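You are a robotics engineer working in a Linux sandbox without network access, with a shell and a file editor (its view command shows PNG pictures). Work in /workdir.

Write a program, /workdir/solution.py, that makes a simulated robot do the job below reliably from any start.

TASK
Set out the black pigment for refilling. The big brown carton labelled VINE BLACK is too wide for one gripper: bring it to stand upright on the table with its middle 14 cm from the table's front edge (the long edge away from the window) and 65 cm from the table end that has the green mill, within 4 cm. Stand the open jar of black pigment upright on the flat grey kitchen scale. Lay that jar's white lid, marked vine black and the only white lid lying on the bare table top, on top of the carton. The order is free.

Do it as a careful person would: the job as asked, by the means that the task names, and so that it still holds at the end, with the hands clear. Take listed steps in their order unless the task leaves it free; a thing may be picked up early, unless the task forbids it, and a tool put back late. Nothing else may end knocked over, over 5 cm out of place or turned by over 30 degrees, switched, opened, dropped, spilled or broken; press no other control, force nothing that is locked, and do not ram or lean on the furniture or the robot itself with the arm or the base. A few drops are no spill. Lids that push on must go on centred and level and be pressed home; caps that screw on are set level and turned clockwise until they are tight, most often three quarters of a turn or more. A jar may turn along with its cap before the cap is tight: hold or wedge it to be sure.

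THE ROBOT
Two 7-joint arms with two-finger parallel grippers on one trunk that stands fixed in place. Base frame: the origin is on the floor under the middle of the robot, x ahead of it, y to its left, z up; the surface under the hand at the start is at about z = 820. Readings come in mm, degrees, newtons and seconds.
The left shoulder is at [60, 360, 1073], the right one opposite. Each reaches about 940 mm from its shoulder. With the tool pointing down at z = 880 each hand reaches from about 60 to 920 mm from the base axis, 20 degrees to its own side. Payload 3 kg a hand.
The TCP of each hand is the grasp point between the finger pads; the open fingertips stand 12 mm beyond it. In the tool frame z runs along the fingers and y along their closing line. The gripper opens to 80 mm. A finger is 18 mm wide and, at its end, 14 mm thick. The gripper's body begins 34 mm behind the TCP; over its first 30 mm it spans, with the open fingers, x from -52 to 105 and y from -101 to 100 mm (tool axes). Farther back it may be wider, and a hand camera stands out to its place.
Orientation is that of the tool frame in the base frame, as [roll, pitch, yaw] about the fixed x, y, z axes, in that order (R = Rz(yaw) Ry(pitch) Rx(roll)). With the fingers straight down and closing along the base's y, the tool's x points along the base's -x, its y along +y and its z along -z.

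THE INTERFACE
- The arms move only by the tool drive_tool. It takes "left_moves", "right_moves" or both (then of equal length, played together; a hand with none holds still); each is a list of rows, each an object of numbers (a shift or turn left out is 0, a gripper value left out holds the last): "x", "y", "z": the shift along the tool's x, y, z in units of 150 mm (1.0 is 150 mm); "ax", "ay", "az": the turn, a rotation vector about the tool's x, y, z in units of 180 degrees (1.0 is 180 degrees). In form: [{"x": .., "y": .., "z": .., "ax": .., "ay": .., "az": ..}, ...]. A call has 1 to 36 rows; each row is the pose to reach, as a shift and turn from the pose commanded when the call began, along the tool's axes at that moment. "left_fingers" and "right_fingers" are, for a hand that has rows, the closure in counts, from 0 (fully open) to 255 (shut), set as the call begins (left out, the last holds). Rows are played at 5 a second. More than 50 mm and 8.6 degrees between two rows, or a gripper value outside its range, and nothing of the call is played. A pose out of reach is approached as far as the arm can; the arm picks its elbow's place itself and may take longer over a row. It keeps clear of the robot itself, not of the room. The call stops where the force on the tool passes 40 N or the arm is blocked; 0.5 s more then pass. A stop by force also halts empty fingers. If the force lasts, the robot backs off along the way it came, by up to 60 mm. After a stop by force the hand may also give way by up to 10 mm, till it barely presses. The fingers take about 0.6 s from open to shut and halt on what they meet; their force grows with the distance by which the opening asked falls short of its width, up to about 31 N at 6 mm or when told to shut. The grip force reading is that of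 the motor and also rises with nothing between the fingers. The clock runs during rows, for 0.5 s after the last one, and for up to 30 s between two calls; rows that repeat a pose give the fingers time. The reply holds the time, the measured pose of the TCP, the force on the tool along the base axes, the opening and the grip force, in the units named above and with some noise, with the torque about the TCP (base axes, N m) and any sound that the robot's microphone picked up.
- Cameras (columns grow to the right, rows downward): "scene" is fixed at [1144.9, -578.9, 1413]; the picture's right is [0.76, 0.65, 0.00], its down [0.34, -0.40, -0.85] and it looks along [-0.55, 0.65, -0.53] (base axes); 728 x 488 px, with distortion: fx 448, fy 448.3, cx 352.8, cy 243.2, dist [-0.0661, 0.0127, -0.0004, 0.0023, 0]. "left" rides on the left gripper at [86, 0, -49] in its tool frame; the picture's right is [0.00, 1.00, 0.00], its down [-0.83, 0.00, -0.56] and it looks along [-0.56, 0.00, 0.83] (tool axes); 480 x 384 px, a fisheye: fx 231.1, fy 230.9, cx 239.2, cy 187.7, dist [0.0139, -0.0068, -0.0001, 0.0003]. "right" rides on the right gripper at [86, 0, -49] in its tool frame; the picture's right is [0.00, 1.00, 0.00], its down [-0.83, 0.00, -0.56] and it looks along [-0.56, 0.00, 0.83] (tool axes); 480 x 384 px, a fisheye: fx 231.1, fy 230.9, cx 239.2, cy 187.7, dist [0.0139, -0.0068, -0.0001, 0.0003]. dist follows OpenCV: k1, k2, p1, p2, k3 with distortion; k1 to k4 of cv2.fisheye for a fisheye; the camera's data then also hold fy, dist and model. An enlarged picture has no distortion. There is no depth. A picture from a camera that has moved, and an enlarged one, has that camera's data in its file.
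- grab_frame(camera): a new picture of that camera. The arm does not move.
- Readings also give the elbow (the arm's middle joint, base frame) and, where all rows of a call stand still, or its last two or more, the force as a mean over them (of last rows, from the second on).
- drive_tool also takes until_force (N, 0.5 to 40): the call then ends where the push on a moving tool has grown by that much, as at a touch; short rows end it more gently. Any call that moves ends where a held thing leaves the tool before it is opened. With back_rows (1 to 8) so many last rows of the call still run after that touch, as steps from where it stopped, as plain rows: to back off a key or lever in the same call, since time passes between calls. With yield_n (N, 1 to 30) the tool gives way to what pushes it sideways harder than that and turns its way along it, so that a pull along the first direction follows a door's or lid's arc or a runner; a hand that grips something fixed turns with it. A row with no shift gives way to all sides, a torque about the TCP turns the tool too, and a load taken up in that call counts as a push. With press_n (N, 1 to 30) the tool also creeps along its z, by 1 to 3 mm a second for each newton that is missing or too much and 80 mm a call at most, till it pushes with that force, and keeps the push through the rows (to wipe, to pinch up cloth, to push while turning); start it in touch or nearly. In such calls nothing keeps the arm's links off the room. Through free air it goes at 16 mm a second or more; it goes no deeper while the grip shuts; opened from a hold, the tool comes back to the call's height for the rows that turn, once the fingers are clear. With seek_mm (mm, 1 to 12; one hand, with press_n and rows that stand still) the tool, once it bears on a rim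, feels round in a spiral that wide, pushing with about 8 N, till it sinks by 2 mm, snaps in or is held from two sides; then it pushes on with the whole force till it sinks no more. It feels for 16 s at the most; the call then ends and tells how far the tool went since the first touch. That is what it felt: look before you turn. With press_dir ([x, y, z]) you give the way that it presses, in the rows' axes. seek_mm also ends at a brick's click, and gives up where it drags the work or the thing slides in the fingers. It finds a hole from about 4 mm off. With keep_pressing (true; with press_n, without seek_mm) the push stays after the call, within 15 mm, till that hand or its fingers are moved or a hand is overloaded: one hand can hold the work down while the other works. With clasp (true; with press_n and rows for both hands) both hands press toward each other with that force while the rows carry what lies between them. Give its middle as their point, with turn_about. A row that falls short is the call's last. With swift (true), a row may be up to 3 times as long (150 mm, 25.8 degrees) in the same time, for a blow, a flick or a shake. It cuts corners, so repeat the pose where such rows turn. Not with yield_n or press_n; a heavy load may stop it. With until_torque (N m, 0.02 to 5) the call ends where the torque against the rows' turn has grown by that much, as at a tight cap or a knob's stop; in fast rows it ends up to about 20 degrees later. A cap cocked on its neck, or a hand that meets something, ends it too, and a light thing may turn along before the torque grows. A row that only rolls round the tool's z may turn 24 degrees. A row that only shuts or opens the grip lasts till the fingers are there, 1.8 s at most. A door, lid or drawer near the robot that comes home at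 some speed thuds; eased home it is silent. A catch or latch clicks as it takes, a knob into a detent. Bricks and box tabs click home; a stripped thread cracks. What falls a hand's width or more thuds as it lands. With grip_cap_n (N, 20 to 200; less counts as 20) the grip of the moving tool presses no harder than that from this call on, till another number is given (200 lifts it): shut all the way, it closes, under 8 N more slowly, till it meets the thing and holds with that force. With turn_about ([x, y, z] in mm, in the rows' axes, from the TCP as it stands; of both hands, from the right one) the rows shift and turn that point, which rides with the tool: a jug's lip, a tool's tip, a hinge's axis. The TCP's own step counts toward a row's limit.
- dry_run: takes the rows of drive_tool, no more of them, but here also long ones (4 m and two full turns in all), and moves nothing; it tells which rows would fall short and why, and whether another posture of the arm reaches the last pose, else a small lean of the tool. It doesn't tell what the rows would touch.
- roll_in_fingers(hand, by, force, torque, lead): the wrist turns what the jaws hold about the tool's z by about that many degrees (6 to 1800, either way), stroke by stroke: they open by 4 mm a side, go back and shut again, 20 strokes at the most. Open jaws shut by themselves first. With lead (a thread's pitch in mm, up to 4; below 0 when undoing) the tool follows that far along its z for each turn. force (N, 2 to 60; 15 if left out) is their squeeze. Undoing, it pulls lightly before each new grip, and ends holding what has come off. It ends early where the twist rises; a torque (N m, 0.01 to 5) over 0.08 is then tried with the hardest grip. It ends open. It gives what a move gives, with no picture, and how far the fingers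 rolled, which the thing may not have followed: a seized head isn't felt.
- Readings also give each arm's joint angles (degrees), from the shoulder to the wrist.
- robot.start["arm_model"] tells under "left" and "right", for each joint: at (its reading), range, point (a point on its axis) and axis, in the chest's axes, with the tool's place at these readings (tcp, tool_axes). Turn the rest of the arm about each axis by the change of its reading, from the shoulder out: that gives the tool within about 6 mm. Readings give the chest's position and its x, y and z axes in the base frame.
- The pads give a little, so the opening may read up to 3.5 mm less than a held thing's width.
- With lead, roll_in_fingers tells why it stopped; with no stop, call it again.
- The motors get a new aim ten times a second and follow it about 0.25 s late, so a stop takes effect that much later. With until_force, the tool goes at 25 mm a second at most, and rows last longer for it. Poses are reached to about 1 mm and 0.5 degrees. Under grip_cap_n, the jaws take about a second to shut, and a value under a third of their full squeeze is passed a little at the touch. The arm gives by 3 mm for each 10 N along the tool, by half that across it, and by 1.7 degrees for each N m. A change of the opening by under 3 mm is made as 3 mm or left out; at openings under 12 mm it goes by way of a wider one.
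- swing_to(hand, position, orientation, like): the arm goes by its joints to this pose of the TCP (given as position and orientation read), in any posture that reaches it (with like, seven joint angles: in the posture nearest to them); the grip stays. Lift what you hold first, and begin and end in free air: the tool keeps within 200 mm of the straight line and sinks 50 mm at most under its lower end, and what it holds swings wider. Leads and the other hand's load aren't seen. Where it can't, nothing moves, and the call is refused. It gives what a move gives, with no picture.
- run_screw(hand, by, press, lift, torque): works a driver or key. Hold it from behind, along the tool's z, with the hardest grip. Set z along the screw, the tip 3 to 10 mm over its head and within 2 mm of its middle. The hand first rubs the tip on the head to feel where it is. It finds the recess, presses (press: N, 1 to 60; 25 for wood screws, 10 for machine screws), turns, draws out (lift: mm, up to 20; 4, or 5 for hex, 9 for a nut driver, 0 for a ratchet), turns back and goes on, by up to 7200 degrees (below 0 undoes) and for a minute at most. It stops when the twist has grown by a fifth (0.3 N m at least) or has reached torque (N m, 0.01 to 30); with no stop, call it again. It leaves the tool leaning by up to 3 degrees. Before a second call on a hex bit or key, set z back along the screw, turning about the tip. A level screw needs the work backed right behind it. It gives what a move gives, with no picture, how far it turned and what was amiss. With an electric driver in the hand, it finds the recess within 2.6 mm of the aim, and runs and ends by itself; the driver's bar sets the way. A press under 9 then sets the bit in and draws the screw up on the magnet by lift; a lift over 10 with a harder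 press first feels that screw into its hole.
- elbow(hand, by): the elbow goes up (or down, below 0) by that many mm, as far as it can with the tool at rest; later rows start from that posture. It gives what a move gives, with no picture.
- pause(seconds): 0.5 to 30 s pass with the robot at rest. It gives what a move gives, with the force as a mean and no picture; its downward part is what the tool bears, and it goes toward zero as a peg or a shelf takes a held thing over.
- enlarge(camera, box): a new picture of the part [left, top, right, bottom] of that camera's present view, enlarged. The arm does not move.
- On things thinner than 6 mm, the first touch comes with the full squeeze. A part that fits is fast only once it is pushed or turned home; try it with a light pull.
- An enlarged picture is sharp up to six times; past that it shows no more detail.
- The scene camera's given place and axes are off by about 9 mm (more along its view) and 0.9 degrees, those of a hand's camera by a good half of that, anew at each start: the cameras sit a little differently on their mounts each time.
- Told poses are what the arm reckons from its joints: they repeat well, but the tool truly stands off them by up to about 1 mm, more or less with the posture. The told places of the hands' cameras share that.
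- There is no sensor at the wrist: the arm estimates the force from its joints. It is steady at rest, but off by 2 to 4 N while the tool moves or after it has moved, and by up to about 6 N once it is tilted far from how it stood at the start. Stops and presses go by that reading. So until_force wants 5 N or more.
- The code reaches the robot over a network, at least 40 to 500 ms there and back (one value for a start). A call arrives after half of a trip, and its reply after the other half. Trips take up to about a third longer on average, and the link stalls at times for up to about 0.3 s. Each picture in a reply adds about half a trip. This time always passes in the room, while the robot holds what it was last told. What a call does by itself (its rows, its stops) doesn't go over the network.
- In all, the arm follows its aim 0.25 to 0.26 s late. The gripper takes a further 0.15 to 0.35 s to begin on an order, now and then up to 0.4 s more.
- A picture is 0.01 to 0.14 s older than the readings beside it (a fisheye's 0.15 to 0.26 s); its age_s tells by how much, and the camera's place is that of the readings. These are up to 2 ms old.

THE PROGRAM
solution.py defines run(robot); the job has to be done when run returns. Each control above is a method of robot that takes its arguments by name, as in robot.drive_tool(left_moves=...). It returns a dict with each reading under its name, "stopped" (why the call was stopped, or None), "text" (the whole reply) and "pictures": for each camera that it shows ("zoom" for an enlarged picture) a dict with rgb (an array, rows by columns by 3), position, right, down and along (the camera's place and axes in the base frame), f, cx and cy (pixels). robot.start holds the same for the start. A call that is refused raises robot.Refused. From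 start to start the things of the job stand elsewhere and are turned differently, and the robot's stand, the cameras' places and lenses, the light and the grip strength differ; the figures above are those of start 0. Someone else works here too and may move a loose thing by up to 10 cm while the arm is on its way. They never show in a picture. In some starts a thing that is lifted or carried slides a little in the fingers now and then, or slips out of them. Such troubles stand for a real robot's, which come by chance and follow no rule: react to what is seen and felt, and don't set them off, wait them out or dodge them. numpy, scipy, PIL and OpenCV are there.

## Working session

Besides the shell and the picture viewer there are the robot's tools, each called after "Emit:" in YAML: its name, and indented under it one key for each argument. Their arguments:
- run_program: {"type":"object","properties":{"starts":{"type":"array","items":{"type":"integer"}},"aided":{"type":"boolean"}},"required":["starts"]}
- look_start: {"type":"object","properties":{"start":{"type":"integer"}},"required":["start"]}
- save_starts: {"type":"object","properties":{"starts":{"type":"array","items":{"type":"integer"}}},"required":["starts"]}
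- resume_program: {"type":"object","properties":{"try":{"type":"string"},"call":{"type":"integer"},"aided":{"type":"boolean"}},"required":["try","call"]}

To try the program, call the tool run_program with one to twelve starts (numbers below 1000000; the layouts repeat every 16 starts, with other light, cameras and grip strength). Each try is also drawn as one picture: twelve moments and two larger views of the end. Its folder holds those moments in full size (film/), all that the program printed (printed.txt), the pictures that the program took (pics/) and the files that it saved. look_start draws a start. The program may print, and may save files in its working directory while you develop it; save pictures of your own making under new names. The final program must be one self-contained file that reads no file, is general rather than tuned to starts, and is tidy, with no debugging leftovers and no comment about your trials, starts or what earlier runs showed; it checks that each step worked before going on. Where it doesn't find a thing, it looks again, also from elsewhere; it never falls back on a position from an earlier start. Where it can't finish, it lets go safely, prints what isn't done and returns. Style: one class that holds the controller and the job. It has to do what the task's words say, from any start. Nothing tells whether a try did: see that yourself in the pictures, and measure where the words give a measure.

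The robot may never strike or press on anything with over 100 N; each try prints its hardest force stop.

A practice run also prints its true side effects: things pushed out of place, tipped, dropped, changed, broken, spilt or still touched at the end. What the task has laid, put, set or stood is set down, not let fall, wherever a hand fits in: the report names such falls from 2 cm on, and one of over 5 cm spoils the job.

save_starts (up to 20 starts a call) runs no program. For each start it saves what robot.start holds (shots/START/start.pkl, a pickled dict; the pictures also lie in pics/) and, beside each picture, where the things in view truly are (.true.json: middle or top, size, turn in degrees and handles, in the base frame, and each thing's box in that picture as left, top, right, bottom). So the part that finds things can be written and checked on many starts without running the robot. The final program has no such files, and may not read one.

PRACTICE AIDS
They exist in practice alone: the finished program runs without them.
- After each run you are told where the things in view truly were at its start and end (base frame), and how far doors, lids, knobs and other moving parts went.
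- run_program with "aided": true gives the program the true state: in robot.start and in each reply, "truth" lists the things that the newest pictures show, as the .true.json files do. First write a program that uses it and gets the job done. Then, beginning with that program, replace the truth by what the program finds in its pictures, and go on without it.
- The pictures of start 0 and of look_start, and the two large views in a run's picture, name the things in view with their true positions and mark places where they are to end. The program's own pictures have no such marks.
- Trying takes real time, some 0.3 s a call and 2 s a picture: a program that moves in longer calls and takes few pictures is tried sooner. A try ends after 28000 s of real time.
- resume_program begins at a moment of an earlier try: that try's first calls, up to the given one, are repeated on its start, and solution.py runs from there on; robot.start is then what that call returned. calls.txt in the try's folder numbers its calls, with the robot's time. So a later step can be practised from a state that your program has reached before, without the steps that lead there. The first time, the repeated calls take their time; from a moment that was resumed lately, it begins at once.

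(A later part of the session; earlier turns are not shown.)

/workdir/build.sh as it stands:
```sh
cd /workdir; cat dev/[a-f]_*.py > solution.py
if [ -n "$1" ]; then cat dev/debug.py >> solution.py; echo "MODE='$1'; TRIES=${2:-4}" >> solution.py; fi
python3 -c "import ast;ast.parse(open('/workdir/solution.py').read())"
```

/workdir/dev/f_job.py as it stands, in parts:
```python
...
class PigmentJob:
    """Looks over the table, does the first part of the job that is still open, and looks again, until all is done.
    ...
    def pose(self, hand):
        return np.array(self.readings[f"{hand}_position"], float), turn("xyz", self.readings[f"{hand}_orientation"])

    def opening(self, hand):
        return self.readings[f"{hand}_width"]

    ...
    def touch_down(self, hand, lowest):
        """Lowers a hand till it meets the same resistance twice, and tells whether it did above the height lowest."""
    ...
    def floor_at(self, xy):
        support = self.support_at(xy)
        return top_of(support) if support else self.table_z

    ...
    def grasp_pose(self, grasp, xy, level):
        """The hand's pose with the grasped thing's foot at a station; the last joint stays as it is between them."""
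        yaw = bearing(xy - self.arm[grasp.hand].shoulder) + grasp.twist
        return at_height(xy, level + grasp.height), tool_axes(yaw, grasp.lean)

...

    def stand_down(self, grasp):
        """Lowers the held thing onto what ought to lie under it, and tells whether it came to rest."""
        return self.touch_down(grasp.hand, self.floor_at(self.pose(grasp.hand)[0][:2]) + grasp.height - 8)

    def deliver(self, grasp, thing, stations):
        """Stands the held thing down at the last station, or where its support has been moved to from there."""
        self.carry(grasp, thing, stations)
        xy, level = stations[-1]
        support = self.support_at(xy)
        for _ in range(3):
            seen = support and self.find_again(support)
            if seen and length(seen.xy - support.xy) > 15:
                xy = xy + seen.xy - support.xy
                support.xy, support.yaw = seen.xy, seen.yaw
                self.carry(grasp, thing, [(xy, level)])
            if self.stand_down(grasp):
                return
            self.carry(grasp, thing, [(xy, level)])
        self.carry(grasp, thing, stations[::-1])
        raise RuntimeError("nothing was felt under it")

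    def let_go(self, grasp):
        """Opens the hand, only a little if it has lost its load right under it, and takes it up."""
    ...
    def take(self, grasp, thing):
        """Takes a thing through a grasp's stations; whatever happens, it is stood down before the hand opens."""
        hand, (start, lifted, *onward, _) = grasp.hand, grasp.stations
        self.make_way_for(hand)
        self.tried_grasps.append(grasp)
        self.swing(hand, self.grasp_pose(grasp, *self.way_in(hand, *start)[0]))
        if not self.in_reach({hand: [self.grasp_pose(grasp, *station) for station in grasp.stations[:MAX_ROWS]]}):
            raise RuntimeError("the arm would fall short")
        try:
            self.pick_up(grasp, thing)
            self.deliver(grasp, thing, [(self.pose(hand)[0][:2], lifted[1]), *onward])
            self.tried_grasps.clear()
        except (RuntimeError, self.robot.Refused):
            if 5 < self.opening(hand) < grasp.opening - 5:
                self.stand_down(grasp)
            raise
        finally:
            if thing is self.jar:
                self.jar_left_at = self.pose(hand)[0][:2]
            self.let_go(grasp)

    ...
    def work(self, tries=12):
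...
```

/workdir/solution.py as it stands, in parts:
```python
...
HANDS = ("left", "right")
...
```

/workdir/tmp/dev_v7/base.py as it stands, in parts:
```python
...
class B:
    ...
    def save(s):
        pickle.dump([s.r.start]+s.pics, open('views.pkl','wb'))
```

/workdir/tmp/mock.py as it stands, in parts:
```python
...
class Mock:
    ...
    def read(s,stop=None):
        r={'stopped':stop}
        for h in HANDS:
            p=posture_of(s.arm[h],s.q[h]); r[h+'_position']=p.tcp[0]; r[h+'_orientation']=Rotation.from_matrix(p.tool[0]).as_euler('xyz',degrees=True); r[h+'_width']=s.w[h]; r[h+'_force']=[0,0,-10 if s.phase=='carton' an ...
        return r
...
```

View /workdir/tmp/two.png

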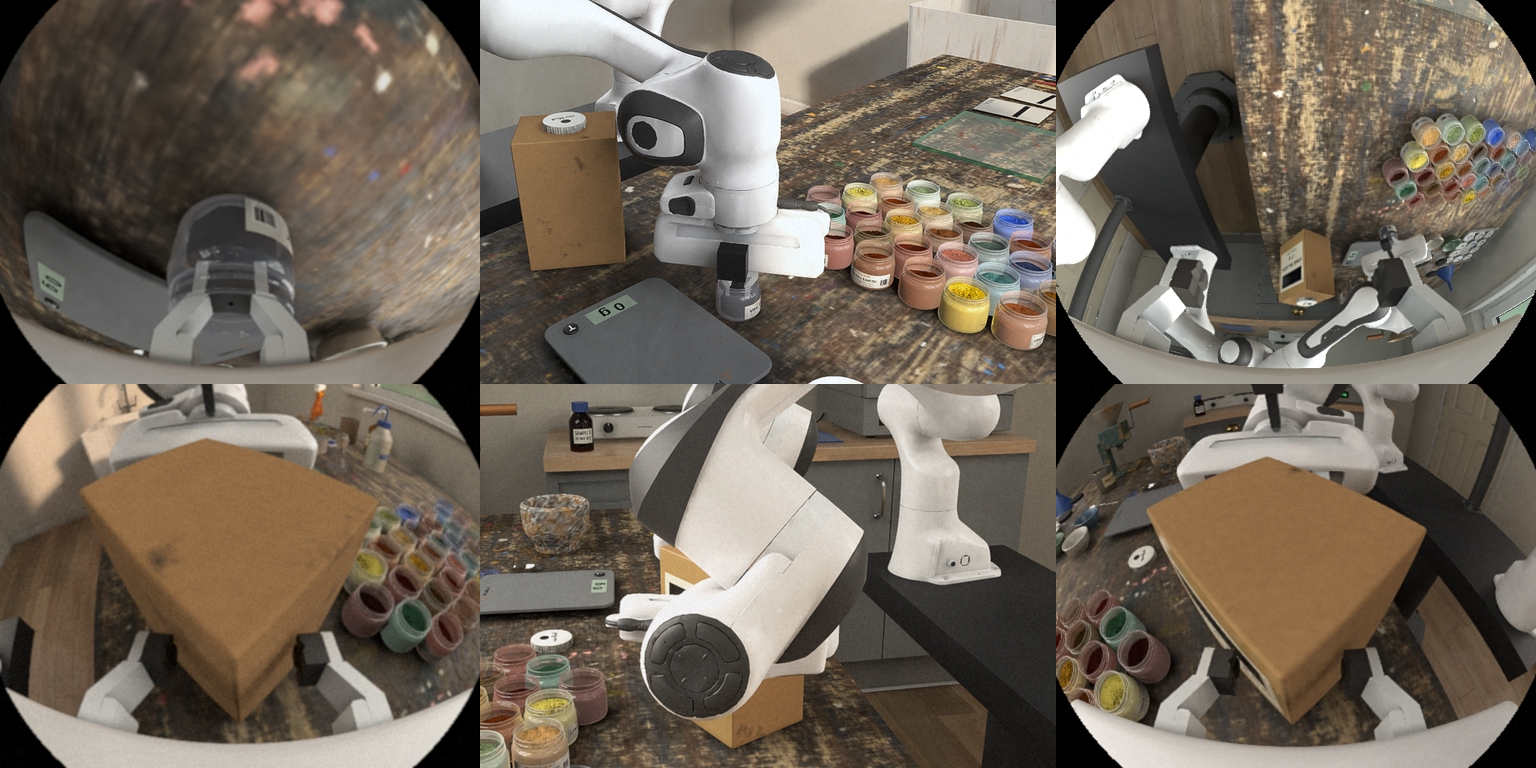

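```bash
cd /workdir; python3 - <<'EOF'
p='dev/f_job.py'; s=open(p).read()
old=s[s.index('    def stand_down(self'):s.index('    def deliver(self')]
s=s.replace(old,'''    def stand_down(self, grasp):
        """Lowers the held thing, if there is one, onto what ought to lie under it; tells whether it came to rest."""
        # Fingers that have lost their load take a moment to shut.
        self.readings = self.robot.pause(seconds=1.5)
        if not 8 < self.opening(grasp.hand) < grasp.opening - 5:
            return False
        return self.touch_down(grasp.hand, self.floor_at(self.pose(grasp.hand)[0][:2]) + grasp.height - 8)

''')
old='''            if 5 < self.opening(hand) < grasp.opening - 5:
                self.stand_down(grasp)
'''
assert old in s
s=s.replace(old,'''            self.stand_down(grasp)
''')
open(p,'w').write(s)
EOF
bash build.sh; awk 'length>120' solution.py; cp solution.py tmp/solution_v8_clean.py; cat >> solution.py <<'EOF'


def run(robot):
    import pickle
    start = dict(robot.start)
    class W:
        Refused = robot.Refused
        def __getattr__(s, n): return getattr(robot, n)
    w = W(); w.start = start
    job = PigmentJob(w)
    tcp, axes = job.pose("right")
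    best = min((SimpleNamespace(hand="right", twist=t, lean=l, opening=80.0, height=26.0) for t in range(0, 360, 10) for l in range(-40, 17, 8)),
               key=lambda g: np.abs(job.grasp_pose(g, tcp[:2], 0)[1] - axes).sum())
    print("opening at the stop", job.opening("right"), "stood down:", job.stand_down(best), "settled", job.opening("right"))
    job.let_go(best)
    print("after letting go", job.opening("right"))
    start["pictures"] = {h: robot.grab_frame(camera=h)["pictures"][h] for h in HANDS}
    job.work()
EOF
```

```text
(no output)
```

Emit:
resume_program:
  try: "025_start113606"
  call: 159

```text
start 113606: the program ran to its end; ended at 445 s after 71 calls; force stops 0; side effects: none; picture: runs/029_start113606/film.png
truly, at the start (base frame, mm): stock carton middle [569.0, 288.0, 915.0], turned -130.0 degrees; table front top [505.0, 250.0, 820.0], turned -90.0 degrees; pigment jar middle [799.0, 452.0, 843.0], turned 161.0 degrees; kitchen scale pan top [783.0, -171.0, 838.0], turned -93.0 degrees; jar lid middle [750.0, 10.0, 825.0], turned -90.0 degrees; kitchen scale tare button middle [676.0, -221.0, 839.0], slid to -0.0 (shut 0.0, open 2.0); kitchen scale middle [765.0, -170.0, 829.0], turned -93.0 degrees
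truly, at the end (base frame, mm): stock carton middle [512.0, -102.0, 915.0], turned -126.0 degrees; table front top [505.0, 250.0, 820.0], turned -90.0 degrees; pigment jar middle [788.0, -169.0, 861.0], turned 124.0 degrees; kitchen scale pan top [783.0, -171.0, 838.0], turned -93.0 degrees; jar lid middle [512.0, -103.0, 1015.0], turned -109.0 degrees; pigment jar middle [748.0, 171.0, 843.0], turned 170.0 degrees; pigment jar middle [710.0, 213.0, 843.0], turned 85.0 degrees; pigment jar middle [788.0, 132.0, 843.0], turned -50.0 degrees; pigment jar middle [780.0, 217.0, 843.0], turned -110.0 degrees; pigment jar middle [744.0, 260.0, 843.0], turned -70.0 degrees; pigment jar middle [821.0, 178.0, 843.0], turned -70.0 degrees; pigment jar middle [852.0, 131.0, 843.0], turned 10.0 degrees; pigment jar middle [797.0, 278.0, 843.0], turned -80.0 degrees; pigment jar middle [835.0, 233.0, 843.0], turned -150.0 degrees; pigment jar middle [752.0, 321.0, 843.0], turned -170.0 degrees; pigment jar middle [878.0, 181.0, 843.0], turned 150.0 degrees
truly, parts that move: kitchen scale tare button slides from 0 (shut) to 2 (open) mm: -0 at the start, -0 to -0 on the way, -0 at the end; mill crank turns from 0 (shut) to 360 (open) degrees: 0 at the start, 0 to 0 on the way, 0 at the end
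opening at the stop 33.8 stood down: False settled 0.0
after letting go 79.4
Done.
```

```bash
cd /workdir; bash build.sh; cmp solution.py tmp/solution_v8_clean.py && md5sum solution.py; rm -rf tmp/dev_v8; cp -r dev tmp/dev_v8; tail -4 solution.py
```

```text
de45d585c62e1c05d3cdb3bb2e0de280  solution.py


def run(robot):
    PigmentJob(robot).work()
```

Emit:
run_program:
  starts: [144802,155204,165606,176007,186410,196811,207200,217612,228013,238414,248815,259203]

```text
start 144802: the program ran to its end; ended at 515 s after 273 calls; force stops 0; side effects: none; picture: runs/030_start144802/film.png
truly, at the start (base frame, mm): stock carton middle [555.0, 122.0, 915.0], turned -125.0 degrees; table front top [505.0, 250.0, 820.0], turned -90.0 degrees; pigment jar middle [729.0, 465.0, 843.0], turned 18.0 degrees; kitchen scale pan top [783.0, -171.0, 838.0], turned -93.0 degrees; jar lid middle [750.0, 10.0, 825.0], turned -90.0 degrees; kitchen scale tare button middle [676.0, -221.0, 839.0], slid to -0.0 (shut 0.0, open 2.0); kitchen scale middle [765.0, -170.0, 829.0], turned -93.0 degrees; teaspoon middle [760.0, -315.0, 827.0], turned 2.0 degrees; mortar middle [750.0, -450.0, 865.0], turned -90.0 degrees
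truly, at the end (base frame, mm): stock carton middle [517.0, -98.0, 915.0], turned -122.0 degrees; table front top [505.0, 250.0, 820.0], turned -90.0 degrees; pigment jar middle [787.0, -167.0, 861.0], turned -32.0 degrees; kitchen scale pan top [783.0, -171.0, 838.0], turned -93.0 degrees; jar lid middle [517.0, -98.0, 1015.0], turned -108.0 degrees; pigment jar middle [710.0, 213.0, 843.0], turned 85.0 degrees; pigment jar middle [748.0, 171.0, 843.0], turned 170.0 degrees; pigment jar middle [788.0, 132.0, 843.0], turned -50.0 degrees; pigment jar middle [780.0, 217.0, 843.0], turned -110.0 degrees; pigment jar middle [744.0, 260.0, 843.0], turned -70.0 degrees; pigment jar middle [821.0, 178.0, 843.0], turned -70.0 degrees; pigment jar middle [852.0, 131.0, 843.0], turned 10.0 degrees; pigment jar middle [797.0, 278.0, 843.0], turned -80.0 degrees; pigment jar middle [835.0, 233.0, 843.0], turned -150.0 degrees; pigment jar middle [752.0, 321.0, 843.0], turned -170.0 degrees; pigment jar middle [878.0, 181.0, 843.0], turned 150.0 degrees
truly, parts that move: kitchen scale tare button slides from 0 (shut) to 2 (open) mm: -0 at the start, -0 to -0 on the way, -0 at the end; mill crank turns from 0 (shut) to 360 (open) degrees: 0 at the start, 0 to 0 on the way, 0 at the end
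Setback with the carton at its place: stopped in row 3 (left hand): the force on the tool changed by as much as was asked; the commanded pose now lies on the row's line, as far along as the tool got
Setback with the jar on the scale: it has slipped in the fingers
Setback with the jar on the scale: it has slipped in the fingers
Done.

start 155204: the program ran to its end; ended at 391 s after 188 calls; force stops 0; side effects: none; picture: runs/030_start155204/film.png
truly, at the start (base frame, mm): stock carton middle [520.0, 218.0, 915.0], turned -91.0 degrees; pigment jar middle [877.0, 426.0, 843.0], turned 104.0 degrees; kitchen scale pan top [783.0, -171.0, 838.0], turned -93.0 degrees; jar lid middle [750.0, 10.0, 825.0], turned -90.0 degrees; kitchen scale tare button middle [676.0, -221.0, 839.0], slid to -0.0 (shut 0.0, open 2.0)
truly, at the end (base frame, mm): stock carton middle [510.0, -98.0, 915.0], turned -90.0 degrees; table front top [505.0, 250.0, 820.0], turned -90.0 degrees; pigment jar middle [784.0, -173.0, 861.0], turned 56.0 degrees; kitchen scale pan top [783.0, -171.0, 838.0], turned -93.0 degrees; jar lid middle [511.0, -97.0, 1015.0], turned -109.0 degrees; pigment jar middle [710.0, 213.0, 843.0], turned 85.0 degrees; pigment jar middle [748.0, 171.0, 843.0], turned 170.0 degrees; pigment jar middle [788.0, 132.0, 843.0], turned -50.0 degrees; pigment jar middle [780.0, 217.0, 843.0], turned -110.0 degrees; pigment jar middle [744.0, 260.0, 843.0], turned -70.0 degrees; pigment jar middle [821.0, 178.0, 843.0], turned -70.0 degrees; pigment jar middle [852.0, 131.0, 843.0], turned 10.0 degrees; pigment jar middle [797.0, 278.0, 843.0], turned -80.0 degrees; pigment jar middle [835.0, 233.0, 843.0], turned -150.0 degrees;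 pigment jar middle [752.0, 321.0, 843.0], turned -170.0 degrees; pigment jar middle [878.0, 181.0, 843.0], turned 150.0 degrees
truly, parts that move: kitchen scale tare button slides from 0 (shut) to 2 (open) mm: -0 at the start, -0 to -0 on the way, -0 at the end; mill crank turns from 0 (shut) to 360 (open) degrees: 0 at the start, 0 to 0 on the way, 0 at the end
Done.

start 165606: the program ran to its end; ended at 427 s after 184 calls; force stops 0; side effects: none; picture: runs/030_start165606/film.png
truly, at the start (base frame, mm): stock carton middle [569.0, 288.0, 915.0], turned -130.0 degrees; table front top [505.0, 250.0, 820.0], turned -90.0 degrees; pigment jar middle [799.0, 452.0, 843.0], turned 161.0 degrees; kitchen scale pan top [783.0, -171.0, 838.0], turned -93.0 degrees; jar lid middle [750.0, 10.0, 825.0], turned -90.0 degrees; kitchen scale tare button middle [676.0, -220.0, 839.0], slid to -0.0 (shut 0.0, open 2.0); pigment jar middle [752.0, 321.0, 843.0], turned -170.0 degrees; pigment jar middle [710.0, 213.0, 843.0], turned 85.0 degrees; pigment jar middle [744.0, 260.0, 843.0], turned -70.0 degrees
truly, at the end (base frame, mm): stock carton middle [509.0, -106.0, 915.0], turned -125.0 degrees; table front top [505.0, 250.0, 820.0], turned -90.0 degrees; pigment jar middle [786.0, -171.0, 861.0], turned 109.0 degrees; kitchen scale pan top [783.0, -171.0, 838.0], turned -93.0 degrees; jar lid middle [509.0, -108.0, 1015.0], turned -110.0 degrees; pigment jar middle [748.0, 171.0, 843.0], turned 170.0 degrees; pigment jar middle [710.0, 213.0, 843.0], turned 85.0 degrees; pigment jar middle [788.0, 132.0, 843.0], turned -50.0 degrees; pigment jar middle [780.0, 217.0, 843.0], turned -110.0 degrees; pigment jar middle [744.0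, 260.0, 843.0], turned -70.0 degrees; pigment jar middle [821.0, 178.0, 843.0], turned -70.0 degrees; pigment jar middle [852.0, 132.0, 843.0], turned 10.0 degrees; pigment jar middle [797.0, 278.0, 843.0], turned -80.0 degrees; pigment jar middle [835.0, 233.0, 843.0], turned -150.0 degrees; pigment jar middle [752.0, 321.0, 843.0], turned -170.0 degrees; pigment jar middle [878.0, 181.0, 843.0], turned 150.0 degrees
truly, parts that move: kitchen scale tare button slides from 0 (shut) to 2 (open) mm: -0 at the start, -0 to -0 on the way, -0 at the end; mill crank turns from 0 (shut) to 360 (open) degrees: 0 at the start, 0 to 0 on the way, 0 at the end; paper drawer slides from 0 (shut) to 360 (open) mm: 0 at the start, 0 to 0 on the way, 0 at the end
Done.

start 176007: the program ran to its end; ended at 355 s after 181 calls; force stops 0; side effects: none; picture: runs/030_start176007/film.png
truly, at the start (base frame, mm): stock carton middle [558.0, 70.0, 915.0], turned -56.0 degrees; table front top [505.0, 250.0, 820.0], turned -90.0 degrees; pigment jar middle [677.0, 470.0, 843.0], turned -179.0 degrees; kitchen scale pan top [783.0, -171.0, 838.0], turned -93.0 degrees; jar lid middle [750.0, 10.0, 825.0], turned -90.0 degrees; kitchen scale tare button middle [676.0, -221.0, 839.0], slid to -0.0 (shut 0.0, open 2.0); kitchen scale middle [765.0, -170.0, 829.0], turned -93.0 degrees; teaspoon middle [760.0, -315.0, 827.0], turned 2.0 degrees; mortar middle [750.0, -450.0, 865.0], turned -90.0 degrees
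truly, at the end (base frame, mm): stock carton middle [520.0, -104.0, 915.0], turned -53.0 degrees; table front top [505.0, 250.0, 820.0], turned -90.0 degrees; pigment jar middle [786.0, -172.0, 861.0], turned 131.0 degrees; kitchen scale pan top [783.0, -171.0, 838.0], turned -93.0 degrees; jar lid middle [521.0, -101.0, 1015.0], turned -109.0 degrees; pigment jar middle [748.0, 171.0, 843.0], turned 170.0 degrees; pigment jar middle [710.0, 213.0, 843.0], turned 85.0 degrees; pigment jar middle [788.0, 132.0, 843.0], turned -50.0 degrees; pigment jar middle [780.0, 217.0, 843.0], turned -110.0 degrees; pigment jar middle [744.0, 260.0, 843.0], turned -70.0 degrees; pigment jar middle [821.0, 178.0, 843.0], turned -70.0 degrees; pigment jar middle [852.0, 131.0, 843.0], turned 10.0 degrees; pigment jar middle [797.0, 278.0, 843.0], turned -80.0 degrees; pigment jar middle [835.0, 233.0, 843.0], turned -150.0 degrees; pigment jar middle [752.0, 321.0, 843.0], turned -170.0 degrees; pigment jar middle [878.0, 181.0, 843.0], turned 150.0 degrees
truly, parts that move: kitchen scale tare button slides from 0 (shut) to 2 (open) mm: -0 at the start, -0 to -0 on the way, -0 at the end; mill crank turns from 0 (shut) to 360 (open) degrees: 0 at the start, 0 to 0 on the way, 0 at the end
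Done.

start 186410: the program ran to its end; ended at 381 s after 184 calls; force stops 0; side effects: none; picture: runs/030_start186410/film.png
truly, at the start (base frame, mm): stock carton middle [585.0, 92.0, 915.0], turned -63.0 degrees; table front top [505.0, 250.0, 820.0], turned -90.0 degrees; pigment jar middle [704.0, 429.0, 843.0], turned 25.0 degrees; kitchen scale pan top [783.0, -171.0, 838.0], turned -93.0 degrees; jar lid middle [750.0, 10.0, 825.0], turned -90.0 degrees; pigment jar middle [752.0, 321.0, 843.0], turned -170.0 degrees; pigment jar middle [710.0, 213.0, 843.0], turned 85.0 degrees; pigment jar middle [744.0, 260.0, 843.0], turned -70.0 degrees; kitchen scale tare button middle [676.0, -221.0, 839.0], slid to -0.0 (shut 0.0, open 2.0); pigment jar middle [797.0, 278.0, 843.0], turned -80.0 degrees; pigment jar middle [780.0, 217.0, 843.0], turned -110.0 degrees; pigment jar middle [808.0, 336.0, 843.0], turned 170.0 degrees; pigment jar middle [748.0, 171.0, 843.0], turned 170.0 degrees
truly, at the end (base frame, mm): stock carton middle [514.0, -105.0, 915.0], turned -58.0 degrees; table front top [505.0, 250.0, 820.0], turned -90.0 degrees; pigment jar middle [785.0, -174.0, 861.0], turned -20.0 degrees; kitchen scale pan top [783.0, -171.0, 838.0], turned -93.0 degrees; jar lid middle [514.0, -105.0, 1015.0], turned -109.0 degrees; pigment jar middle [748.0, 171.0, 843.0], turned 170.0 degrees; pigment jar middle [710.0, 213.0, 843.0], turned 85.0 degrees; pigment jar middle [788.0, 132.0, 843.0], turned -50.0 degrees; pigment jar middle [780.0, 217.0, 843.0], turned -110.0 degrees; pigment jar middle [744.0, 260.0, 843.0], turned -70.0 degrees; pigment jar middle [821.0, 178.0, 843.0], turned -70.0 degrees; pigment jar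 middle [852.0, 131.0, 843.0], turned 10.0 degrees; pigment jar middle [797.0, 278.0, 843.0], turned -80.0 degrees; pigment jar middle [835.0, 233.0, 843.0], turned -150.0 degrees; pigment jar middle [752.0, 321.0, 843.0], turned -170.0 degrees; pigment jar middle [878.0, 181.0, 843.0], turned 150.0 degrees
truly, parts that move: kitchen scale tare button slides from 0 (shut) to 2 (open) mm: -0 at the start, -0 to -0 on the way, -0 at the end; mill crank turns from 0 (shut) to 360 (open) degrees: 0 at the start, 0 to 0 on the way, 0 at the end
Done.

start 196811: the program ran to its end; ended at 436 s after 183 calls; force stops 0; side effects: none; picture: runs/030_start196811/film.png
truly, at the start (base frame, mm): stock carton middle [589.0, 308.0, 915.0], turned 103.0 degrees; table front top [555.0, 300.0, 820.0], turned -90.0 degrees; pigment jar middle [770.0, 464.0, 843.0], turned -16.0 degrees; kitchen scale pan top [833.0, -121.0, 838.0], turned -93.0 degrees; jar lid middle [800.0, 60.0, 825.0], turned -90.0 degrees; kitchen scale tare button middle [726.0, -170.0, 839.0], slid to -0.0 (shut 0.0, open 2.0)
truly, at the end (base frame, mm): stock carton middle [570.0, -53.0, 915.0], turned 112.0 degrees; table front top [555.0, 300.0, 820.0], turned -90.0 degrees; pigment jar middle [833.0, -123.0, 861.0], turned -68.0 degrees; kitchen scale pan top [833.0, -121.0, 838.0], turned -93.0 degrees; jar lid middle [571.0, -55.0, 1015.0], turned -107.0 degrees; pigment jar middle [798.0, 221.0, 843.0], turned 170.0 degrees; pigment jar middle [760.0, 263.0, 843.0], turned 85.0 degrees; pigment jar middle [838.0, 182.0, 843.0], turned -50.0 degrees; pigment jar middle [830.0, 267.0, 843.0], turned -110.0 degrees; pigment jar middle [794.0, 310.0, 843.0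], turned -70.0 degrees; pigment jar middle [871.0, 228.0, 843.0], turned -70.0 degrees; pigment jar middle [902.0, 182.0, 843.0], turned 10.0 degrees; pigment jar middle [885.0, 283.0, 843.0], turned -150.0 degrees; pigment jar middle [847.0, 328.0, 843.0], turned -80.0 degrees; pigment jar middle [802.0, 371.0, 843.0], turned -170.0 degrees; pigment jar middle [928.0, 231.0, 843.0], turned 150.0 degrees
truly, parts that move: kitchen scale tare button slides from 0 (shut) to 2 (open) mm: -0 at the start, -0 to -0 on the way, -0 at the end; mill crank turns from 0 (shut) to 360 (open) degrees: 0 at the start, 0 to 0 on the way, 0 at the end
Done.

start 207200: the program ran to its end; ended at 343 s after 186 calls; force stops 0; side effects: none; picture: runs/030_start207200/film.png
truly, at the start (base frame, mm): stock carton middle [607.0, -27.0, 915.0], turned -132.0 degrees; table front top [555.0, 250.0, 820.0], turned -90.0 degrees; pigment jar middle [767.0, 429.0, 843.0], turned 137.0 degrees; kitchen scale pan top [833.0, -171.0, 838.0], turned -93.0 degrees; jar lid middle [800.0, 10.0, 825.0], turned -90.0 degrees; kitchen scale tare button middle [726.0, -221.0, 839.0], slid to -0.0 (shut 0.0, open 2.0); pigment jar middle [760.0, 213.0, 843.0], turned 85.0 degrees; pigment jar middle [794.0, 260.0, 843.0], turned -70.0 degrees; pigment jar middle [798.0, 171.0, 843.0], turned 170.0 degrees; pigment jar middle [802.0, 321.0, 843.0], turned -170.0 degrees; pigment jar middle [830.0, 217.0, 843.0], turned -110.0 degrees; kitchen scale middle [815.0, -170.0, 829.0], turned -93.0 degrees; pigment jar middle [847.0, 278.0, 843.0], turned -80.0 degrees
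truly, at the end (base frame, mm): stock carton middle [563.0, -95.0, 915.0], turned -135.0 degrees; table front top [555.0, 250.0, 820.0], turned -90.0 degrees; pigment jar middle [834.0, -172.0, 861.0], turned 85.0 degrees; kitchen scale pan top [833.0, -171.0, 838.0], turned -93.0 degrees; jar lid middle [564.0, -96.0, 1015.0], turned -107.0 degrees; pigment jar middle [760.0, 213.0, 843.0], turned 85.0 degrees; pigment jar middle [798.0, 171.0, 843.0], turned 170.0 degrees; pigment jar middle [838.0, 132.0, 843.0], turned -50.0 degrees; pigment jar middle [794.0, 260.0, 843.0], turned -70.0 degrees; pigment jar middle [830.0, 217.0, 843.0], turned -110.0 degrees; pigment jar middle [871.0, 178.0, 843.0], turned -70.0 degrees; pigment jar middle [802.0, 321.0, 843.0], turned -170.0 degrees; pigment jar middle [847.0, 278.0, 843.0], turned -80.0 degrees; pigment jar middle [902.0, 131.0, 843.0], turned 10.0 degrees; pigment jar middle [885.0, 233.0, 843.0], turned -150.0 degrees; pigment jar middle [928.0, 181.0, 843.0], turned 150.0 degrees
truly, parts that move: kitchen scale tare button slides from 0 (shut) to 2 (open) mm: -0 at the start, -0 to -0 on the way, -0 at the end; mill crank turns from 0 (shut) to 360 (open) degrees: 0 at the start, 0 to 0 on the way, 0 at the end
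Done.

start 217612: the program ran to its end; ended at 375 s after 188 calls; force stops 0; side effects: none; picture: runs/030_start217612/film.png
truly, at the start (base frame, mm): stock carton middle [606.0, 87.0, 915.0], turned 123.0 degrees; table front top [505.0, 300.0, 820.0], turned -90.0 degrees; pigment jar middle [681.0, 462.0, 843.0], turned 93.0 degrees; kitchen scale pan top [783.0, -121.0, 838.0], turned -93.0 degrees; jar lid middle [750.0, 60.0, 825.0], turned -90.0 degrees; kitchen scale tare button middle [676.0, -170.0, 839.0], slid to -0.0 (shut 0.0, open 2.0)
truly, at the end (base frame, mm): stock carton middle [516.0, -50.0, 915.0], turned 128.0 degrees; table front top [505.0, 300.0, 820.0], turned -90.0 degrees; pigment jar middle [784.0, -124.0, 861.0], turned 36.0 degrees; kitchen scale pan top [783.0, -121.0, 838.0], turned -93.0 degrees; jar lid middle [515.0, -52.0, 1015.0], turned -108.0 degrees; pigment jar middle [748.0, 221.0, 843.0], turned 170.0 degrees; pigment jar middle [788.0, 182.0, 843.0], turned -50.0 degrees; pigment jar middle [710.0, 263.0, 843.0], turned 85.0 degrees; pigment jar middle [780.0, 267.0, 843.0], turned -110.0 degrees; pigment jar middle [821.0, 228.0, 843.0], turned -70.0 degrees; pigment jar middle [852.0, 182.0, 843.0], turned 10.0 degrees; pigment jar middle [744.0, 310.0, 843.0], turned -70.0 degrees; pigment jar middle [835.0, 283.0, 843.0], turned -150.0 degrees; pigment jar middle [878.0, 231.0, 843.0], turned 150.0 degrees; pigment jar middle [797.0, 328.0, 843.0], turned -80.0 degrees; pigment jar middle [752.0, 371.0, 843.0], turned -170.0 degrees
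truly, parts that move: kitchen scale tare button slides from 0 (shut) to 2 (open) mm: -0 at the start, -0 to -0 on the way, -0 at the end; mill crank turns from 0 (shut) to 360 (open) degrees: 0 at the start, 0 to 0 on the way, 0 at the end
Done.

start 228013: the program ran to its end; ended at 365 s after 186 calls; force stops 0; side effects: none; picture: runs/030_start228013/film.png
truly, at the start (base frame, mm): stock carton middle [504.0, 70.0, 915.0], turned 157.0 degrees; table front top [505.0, 300.0, 820.0], turned -90.0 degrees; pigment jar middle [676.0, 473.0, 843.0], turned 138.0 degrees; kitchen scale pan top [783.0, -121.0, 838.0], turned -93.0 degrees; jar lid middle [750.0, 60.0, 825.0], turned -90.0 degrees; pigment jar middle [752.0, 371.0, 843.0], turned -170.0 degrees; pigment jar middle [744.0, 310.0, 843.0], turned -70.0 degrees; pigment jar middle [710.0, 263.0, 843.0], turned 85.0 degrees; kitchen scale tare button middle [676.0, -171.0, 839.0], slid to -0.0 (shut 0.0, open 2.0); pigment jar middle [808.0, 386.0, 843.0], turned 170.0 degrees; pigment jar middle [797.0, 328.0, 843.0], turned -80.0 degrees; pigment jar middle [780.0, 267.0, 843.0], turned -110.0 degrees; pigment jar middle [748.0, 221.0, 843.0], turned 170.0 degrees; kitchen scale middle [765.0, -120.0, 829.0], turned -93.0 degrees; pigment jar middle [835.0, 283.0, 843.0], turned -150.0 degrees; pigment jar middle [853.0, 337.0, 843.0], turned -50.0 degrees
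truly, at the end (base frame, mm): stock carton middle [520.0, -42.0, 915.0], turned 156.0 degrees; table front top [505.0, 300.0, 820.0], turned -90.0 degrees; pigment jar middle [788.0, -123.0, 861.0], turned 84.0 degrees; kitchen scale pan top [783.0, -121.0, 838.0], turned -93.0 degrees; jar lid middle [520.0, -43.0, 1015.0], turned -108.0 degrees; pigment jar middle [748.0, 221.0, 843.0], turned 170.0 degrees; pigment jar middle [788.0, 182.0, 843.0], turned -50.0 degrees; pigment jar middle [710.0, 263.0, 843.0], turned 85.0 degrees; pigment jar middle [780.0, 267.0, 843.0], turned -110.0 degrees; pigment jar middle [821.0, 228.0, 843.0], turned -70.0 degrees; pigment jar middle [744.0, 310.0, 843.0], turned -70.0 degrees; pigment jar middle [852.0, 181.0, 843.0], turned 10.0 degrees; pigment jar middle [835.0, 283.0, 843.0], turned -150.0 degrees; pigment jar middle [878.0, 231.0, 843.0], turned 150.0 degrees; pigment jar middle [797.0, 328.0, 843.0], turned -80.0 degrees; pigment jar middle [752.0, 371.0, 843.0], turned -170.0 degrees
truly, parts that move: kitchen scale tare button slides from 0 (shut) to 2 (open) mm: -0 at the start, -0 to -0 on the way, -0 at the end; mill crank turns from 0 (shut) to 360 (open) degrees: 0 at the start, 0 to 0 on the way, 0 at the end
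Done.

start 238414: the program ran to its end; ended at 363 s after 186 calls; force stops 0; side effects: none; picture: runs/030_start238414/film.png
truly, at the start (base frame, mm): stock carton middle [557.0, 56.0, 915.0], turned -30.0 degrees; table front top [505.0, 300.0, 820.0], turned -90.0 degrees; pigment jar middle [743.0, 478.0, 843.0], turned 150.0 degrees; kitchen scale pan top [783.0, -121.0, 838.0], turned -93.0 degrees; jar lid middle [750.0, 60.0, 825.0], turned -90.0 degrees; kitchen scale tare button middle [676.0, -171.0, 839.0], slid to -0.0 (shut 0.0, open 2.0); pigment jar middle [710.0, 263.0, 843.0], turned 85.0 degrees; pigment jar middle [744.0, 310.0, 843.0], turned -70.0 degrees; pigment jar middle [748.0, 221.0, 843.0], turned 170.0 degrees; kitchen scale middle [765.0, -120.0, 829.0], turned -93.0 degrees; pigment jar middle [752.0, 371.0, 843.0], turned -170.0 degrees; pigment jar middle [780.0, 267.0, 843.0], turned -110.0 degrees; pigment jar middle [788.0, 182.0, 843.0], turned -50.0 degrees; pigment jar middle [797.0, 328.0, 843.0], turned -80.0 degrees
truly, at the end (base frame, mm): stock carton middle [517.0, -43.0, 915.0], turned -30.0 degrees; table front top [505.0, 300.0, 820.0], turned -90.0 degrees; pigment jar middle [786.0, -122.0, 861.0], turned 102.0 degrees; kitchen scale pan top [783.0, -121.0, 838.0], turned -93.0 degrees; jar lid middle [516.0, -46.0, 1015.0], turned -107.0 degrees; pigment jar middle [748.0, 221.0, 843.0], turned 170.0 degrees; pigment jar middle [788.0, 182.0, 843.0], turned -50.0 degrees; pigment jar middle [710.0, 263.0, 843.0], turned 85.0 degrees; pigment jar middle [780.0, 267.0, 843.0], turned -110.0 degrees; pigment jar middle [821.0, 228.0, 843.0], turned -70.0 degrees; pigment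 jar middle [744.0, 310.0, 843.0], turned -70.0 degrees; pigment jar middle [852.0, 181.0, 843.0], turned 10.0 degrees; pigment jar middle [835.0, 283.0, 843.0], turned -150.0 degrees; pigment jar middle [878.0, 231.0, 843.0], turned 150.0 degrees; pigment jar middle [797.0, 328.0, 843.0], turned -80.0 degrees; pigment jar middle [752.0, 371.0, 843.0], turned -170.0 degrees
truly, parts that move: kitchen scale tare button slides from 0 (shut) to 2 (open) mm: -0 at the start, -0 to -0 on the way, -0 at the end; mill crank turns from 0 (shut) to 360 (open) degrees: 0 at the start, 0 to 0 on the way, 0 at the end
Done.

start 248815: the program ran to its end; ended at 397 s after 199 calls; force stops 1, the hardest at 40 N; side effects: none; picture: runs/030_start248815/film.png
truly, at the start (base frame, mm): stock carton middle [560.0, 174.0, 915.0], turned 25.0 degrees; table front top [505.0, 250.0, 820.0], turned -90.0 degrees; pigment jar middle [674.0, 364.0, 843.0], turned 1.0 degrees; kitchen scale pan top [783.0, -171.0, 838.0], turned -93.0 degrees; jar lid middle [750.0, 10.0, 825.0], turned -90.0 degrees; pigment jar middle [710.0, 213.0, 843.0], turned 85.0 degrees; pigment jar middle [752.0, 321.0, 843.0], turned -170.0 degrees; pigment jar middle [744.0, 260.0, 843.0], turned -70.0 degrees; kitchen scale tare button middle [676.0, -220.0, 839.0], slid to -0.0 (shut 0.0, open 2.0); pigment jar middle [797.0, 278.0, 843.0], turned -80.0 degrees; pigment jar middle [748.0, 171.0, 843.0], turned 170.0 degrees; pigment jar middle [780.0, 217.0, 843.0], turned -110.0 degrees; pigment jar middle [808.0, 336.0, 843.0], turned 170.0 degrees; kitchen scale middle [765.0, -170.0, 829.0], turned -93.0 degrees; pigment jar middle [835.0, 233.0, 843.0], turned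 -150.0 degrees; pigment jar middle [853.0, 287.0, 843.0], turned -50.0 degrees
truly, at the end (base frame, mm): stock carton middle [513.0, -98.0, 915.0], turned 26.0 degrees; table front top [505.0, 250.0, 820.0], turned -90.0 degrees; pigment jar middle [786.0, -171.0, 861.0], turned -46.0 degrees; kitchen scale pan top [783.0, -171.0, 838.0], turned -93.0 degrees; jar lid middle [512.0, -99.0, 1015.0], turned -109.0 degrees; pigment jar middle [748.0, 171.0, 843.0], turned 170.0 degrees; pigment jar middle [710.0, 213.0, 843.0], turned 85.0 degrees; pigment jar middle [788.0, 132.0, 843.0], turned -50.0 degrees; pigment jar middle [780.0, 217.0, 843.0], turned -110.0 degrees; pigment jar middle [744.0, 260.0, 843.0], turned -70.0 degrees; pigment jar middle [821.0, 178.0, 843.0], turned -70.0 degrees; pigment jar middle [852.0, 132.0, 843.0], turned 10.0 degrees; pigment jar middle [797.0, 278.0, 843.0], turned -80.0 degrees; pigment jar middle [835.0, 233.0, 843.0], turned -150.0 degrees; pigment jar middle [752.0, 321.0, 843.0], turned -170.0 degrees; pigment jar middle [878.0, 181.0, 843.0], turned 150.0 degrees
truly, parts that move: kitchen scale tare button slides from 0 (shut) to 2 (open) mm: -0 at the start, -0 to -0 on the way, -0 at the end; mill crank turns from 0 (shut) to 360 (open) degrees: 0 at the start, 0 to 0 on the way, 0 at the end
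Setback with the carton at its place: stopped in row 12 (left hand): the force on the tool passed its limit at 40 N (the readings are from after the stop); the commanded pose is now the measured one
Setback with the jar on the scale: it has slipped in the fingers
Done.

start 259203: the program ran to its end; ended at 444 s after 218 calls; force stops 0; side effects: none; picture: runs/030_start259203/film.png
truly, at the start (base frame, mm): stock carton middle [580.0, 195.0, 915.0], turned 171.0 degrees; table front top [555.0, 250.0, 820.0], turned -90.0 degrees; pigment jar middle [741.0, 458.0, 843.0], turned -163.0 degrees; kitchen scale pan top [833.0, -171.0, 838.0], turned -93.0 degrees; jar lid middle [800.0, 10.0, 825.0], turned -90.0 degrees; kitchen scale tare button middle [726.0, -220.0, 839.0], slid to -0.0 (shut 0.0, open 2.0); pigment jar middle [760.0, 213.0, 843.0], turned 85.0 degrees; pigment jar middle [802.0, 321.0, 843.0], turned -170.0 degrees; kitchen scale middle [815.0, -170.0, 829.0], turned -93.0 degrees; pigment jar middle [794.0, 260.0, 843.0], turned -70.0 degrees; pigment jar middle [798.0, 171.0, 843.0], turned 170.0 degrees; pigment jar middle [847.0, 278.0, 843.0], turned -80.0 degrees; pigment jar middle [830.0, 217.0, 843.0], turned -110.0 degrees; pigment jar middle [858.0, 336.0, 843.0], turned 170.0 degrees
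truly, at the end (base frame, mm): stock carton middle [564.0, -96.0, 915.0], turned 171.0 degrees; table front top [555.0, 250.0, 820.0], turned -90.0 degrees; pigment jar middle [834.0, -172.0, 861.0], turned 132.0 degrees; kitchen scale pan top [833.0, -171.0, 838.0], turned -93.0 degrees; jar lid middle [564.0, -97.0, 1015.0], turned -107.0 degrees; pigment jar middle [760.0, 213.0, 843.0], turned 85.0 degrees; pigment jar middle [798.0, 171.0, 843.0], turned 170.0 degrees; pigment jar middle [838.0, 132.0, 843.0], turned -50.0 degrees; pigment jar middle [794.0, 260.0, 843.0], turned -70.0 degrees; pigment jar middle [830.0, 217.0, 843.0], turned -110.0 degrees; pigment jar middle [871.0, 178.0, 843.0], turned -70.0 degrees; pigment jar middle [802.0, 321.0, 843.0], turned -170.0 degrees; pigment jar middle [847.0, 278.0, 843.0], turned -80.0 degrees; pigment jar middle [902.0, 132.0, 843.0], turned 10.0 degrees; pigment jar middle [885.0, 233.0, 843.0], turned -150.0 degrees; pigment jar middle [928.0, 181.0, 843.0], turned 150.0 degrees
truly, parts that move: kitchen scale tare button slides from 0 (shut) to 2 (open) mm: -0 at the start, -0 to -0 on the way, -0 at the end
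Setback with the jar on the scale: stopped in row 9 (right hand): the held thing left the tool; the commanded pose is now the measured one
Done.
```

```bash
cd /workdir; python3 -c "
from PIL import Image, ImageDraw
import glob
ds=sorted(glob.glob('runs/030_*'))
W=Image.new('RGB',(400*4,250*3))
for k,d in enumerate(ds):
    i=Image.open(sorted(glob.glob(d+'/film/*.png'))[-1]).convert('RGB').resize((400,250),Image.LANCZOS); ImageDraw.Draw(i).text((4,4),d[14:],fill=(255,255,0)); W.paste(i,(k%4*400,k//4*250))
W.save('tmp/ends.png')
"; cmp solution.py runs/030_start259203/solution.py && echo same-as-tested; awk 'length>120' solution.py | wc -l; grep -nE "open\(|pickle|truth|TODO|MODE" solution.py; grep -c "^class " solution.py; grep -n "^ *# [A-Z]" solution.py
```

```text
same-as-tested
0
1
28:# Areas are given as least x, least y, greatest x, greatest y.
42:# Poses to look from, as (x, y, height over the table, yaw, lean) for the left and for the right hand.
916:        # White stands out less on the carton and on the scale than on the dark table.
1240:        # Fingers that have lost their load take a moment to shut.
```

View /workdir/tmp/ends.png

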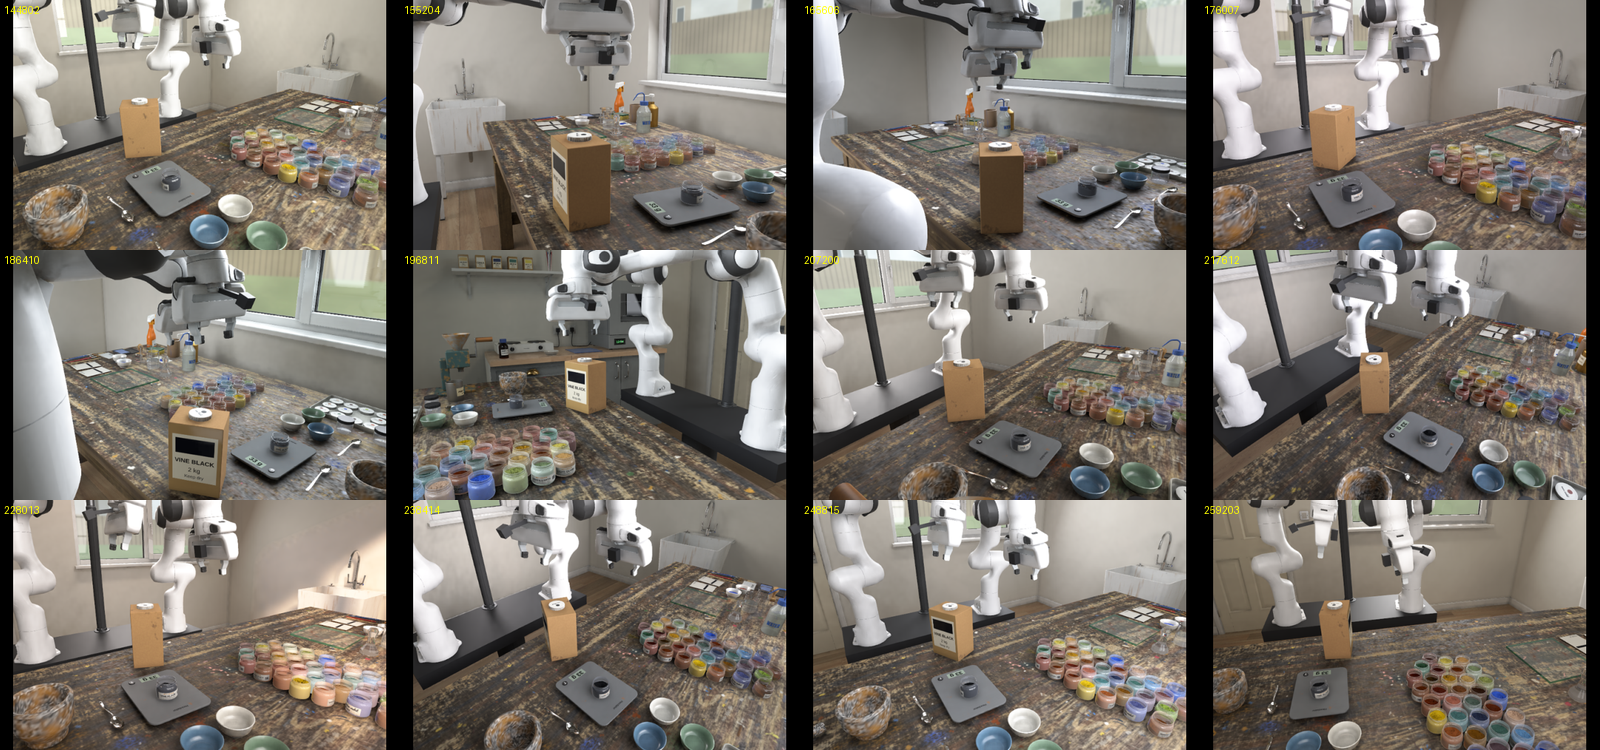

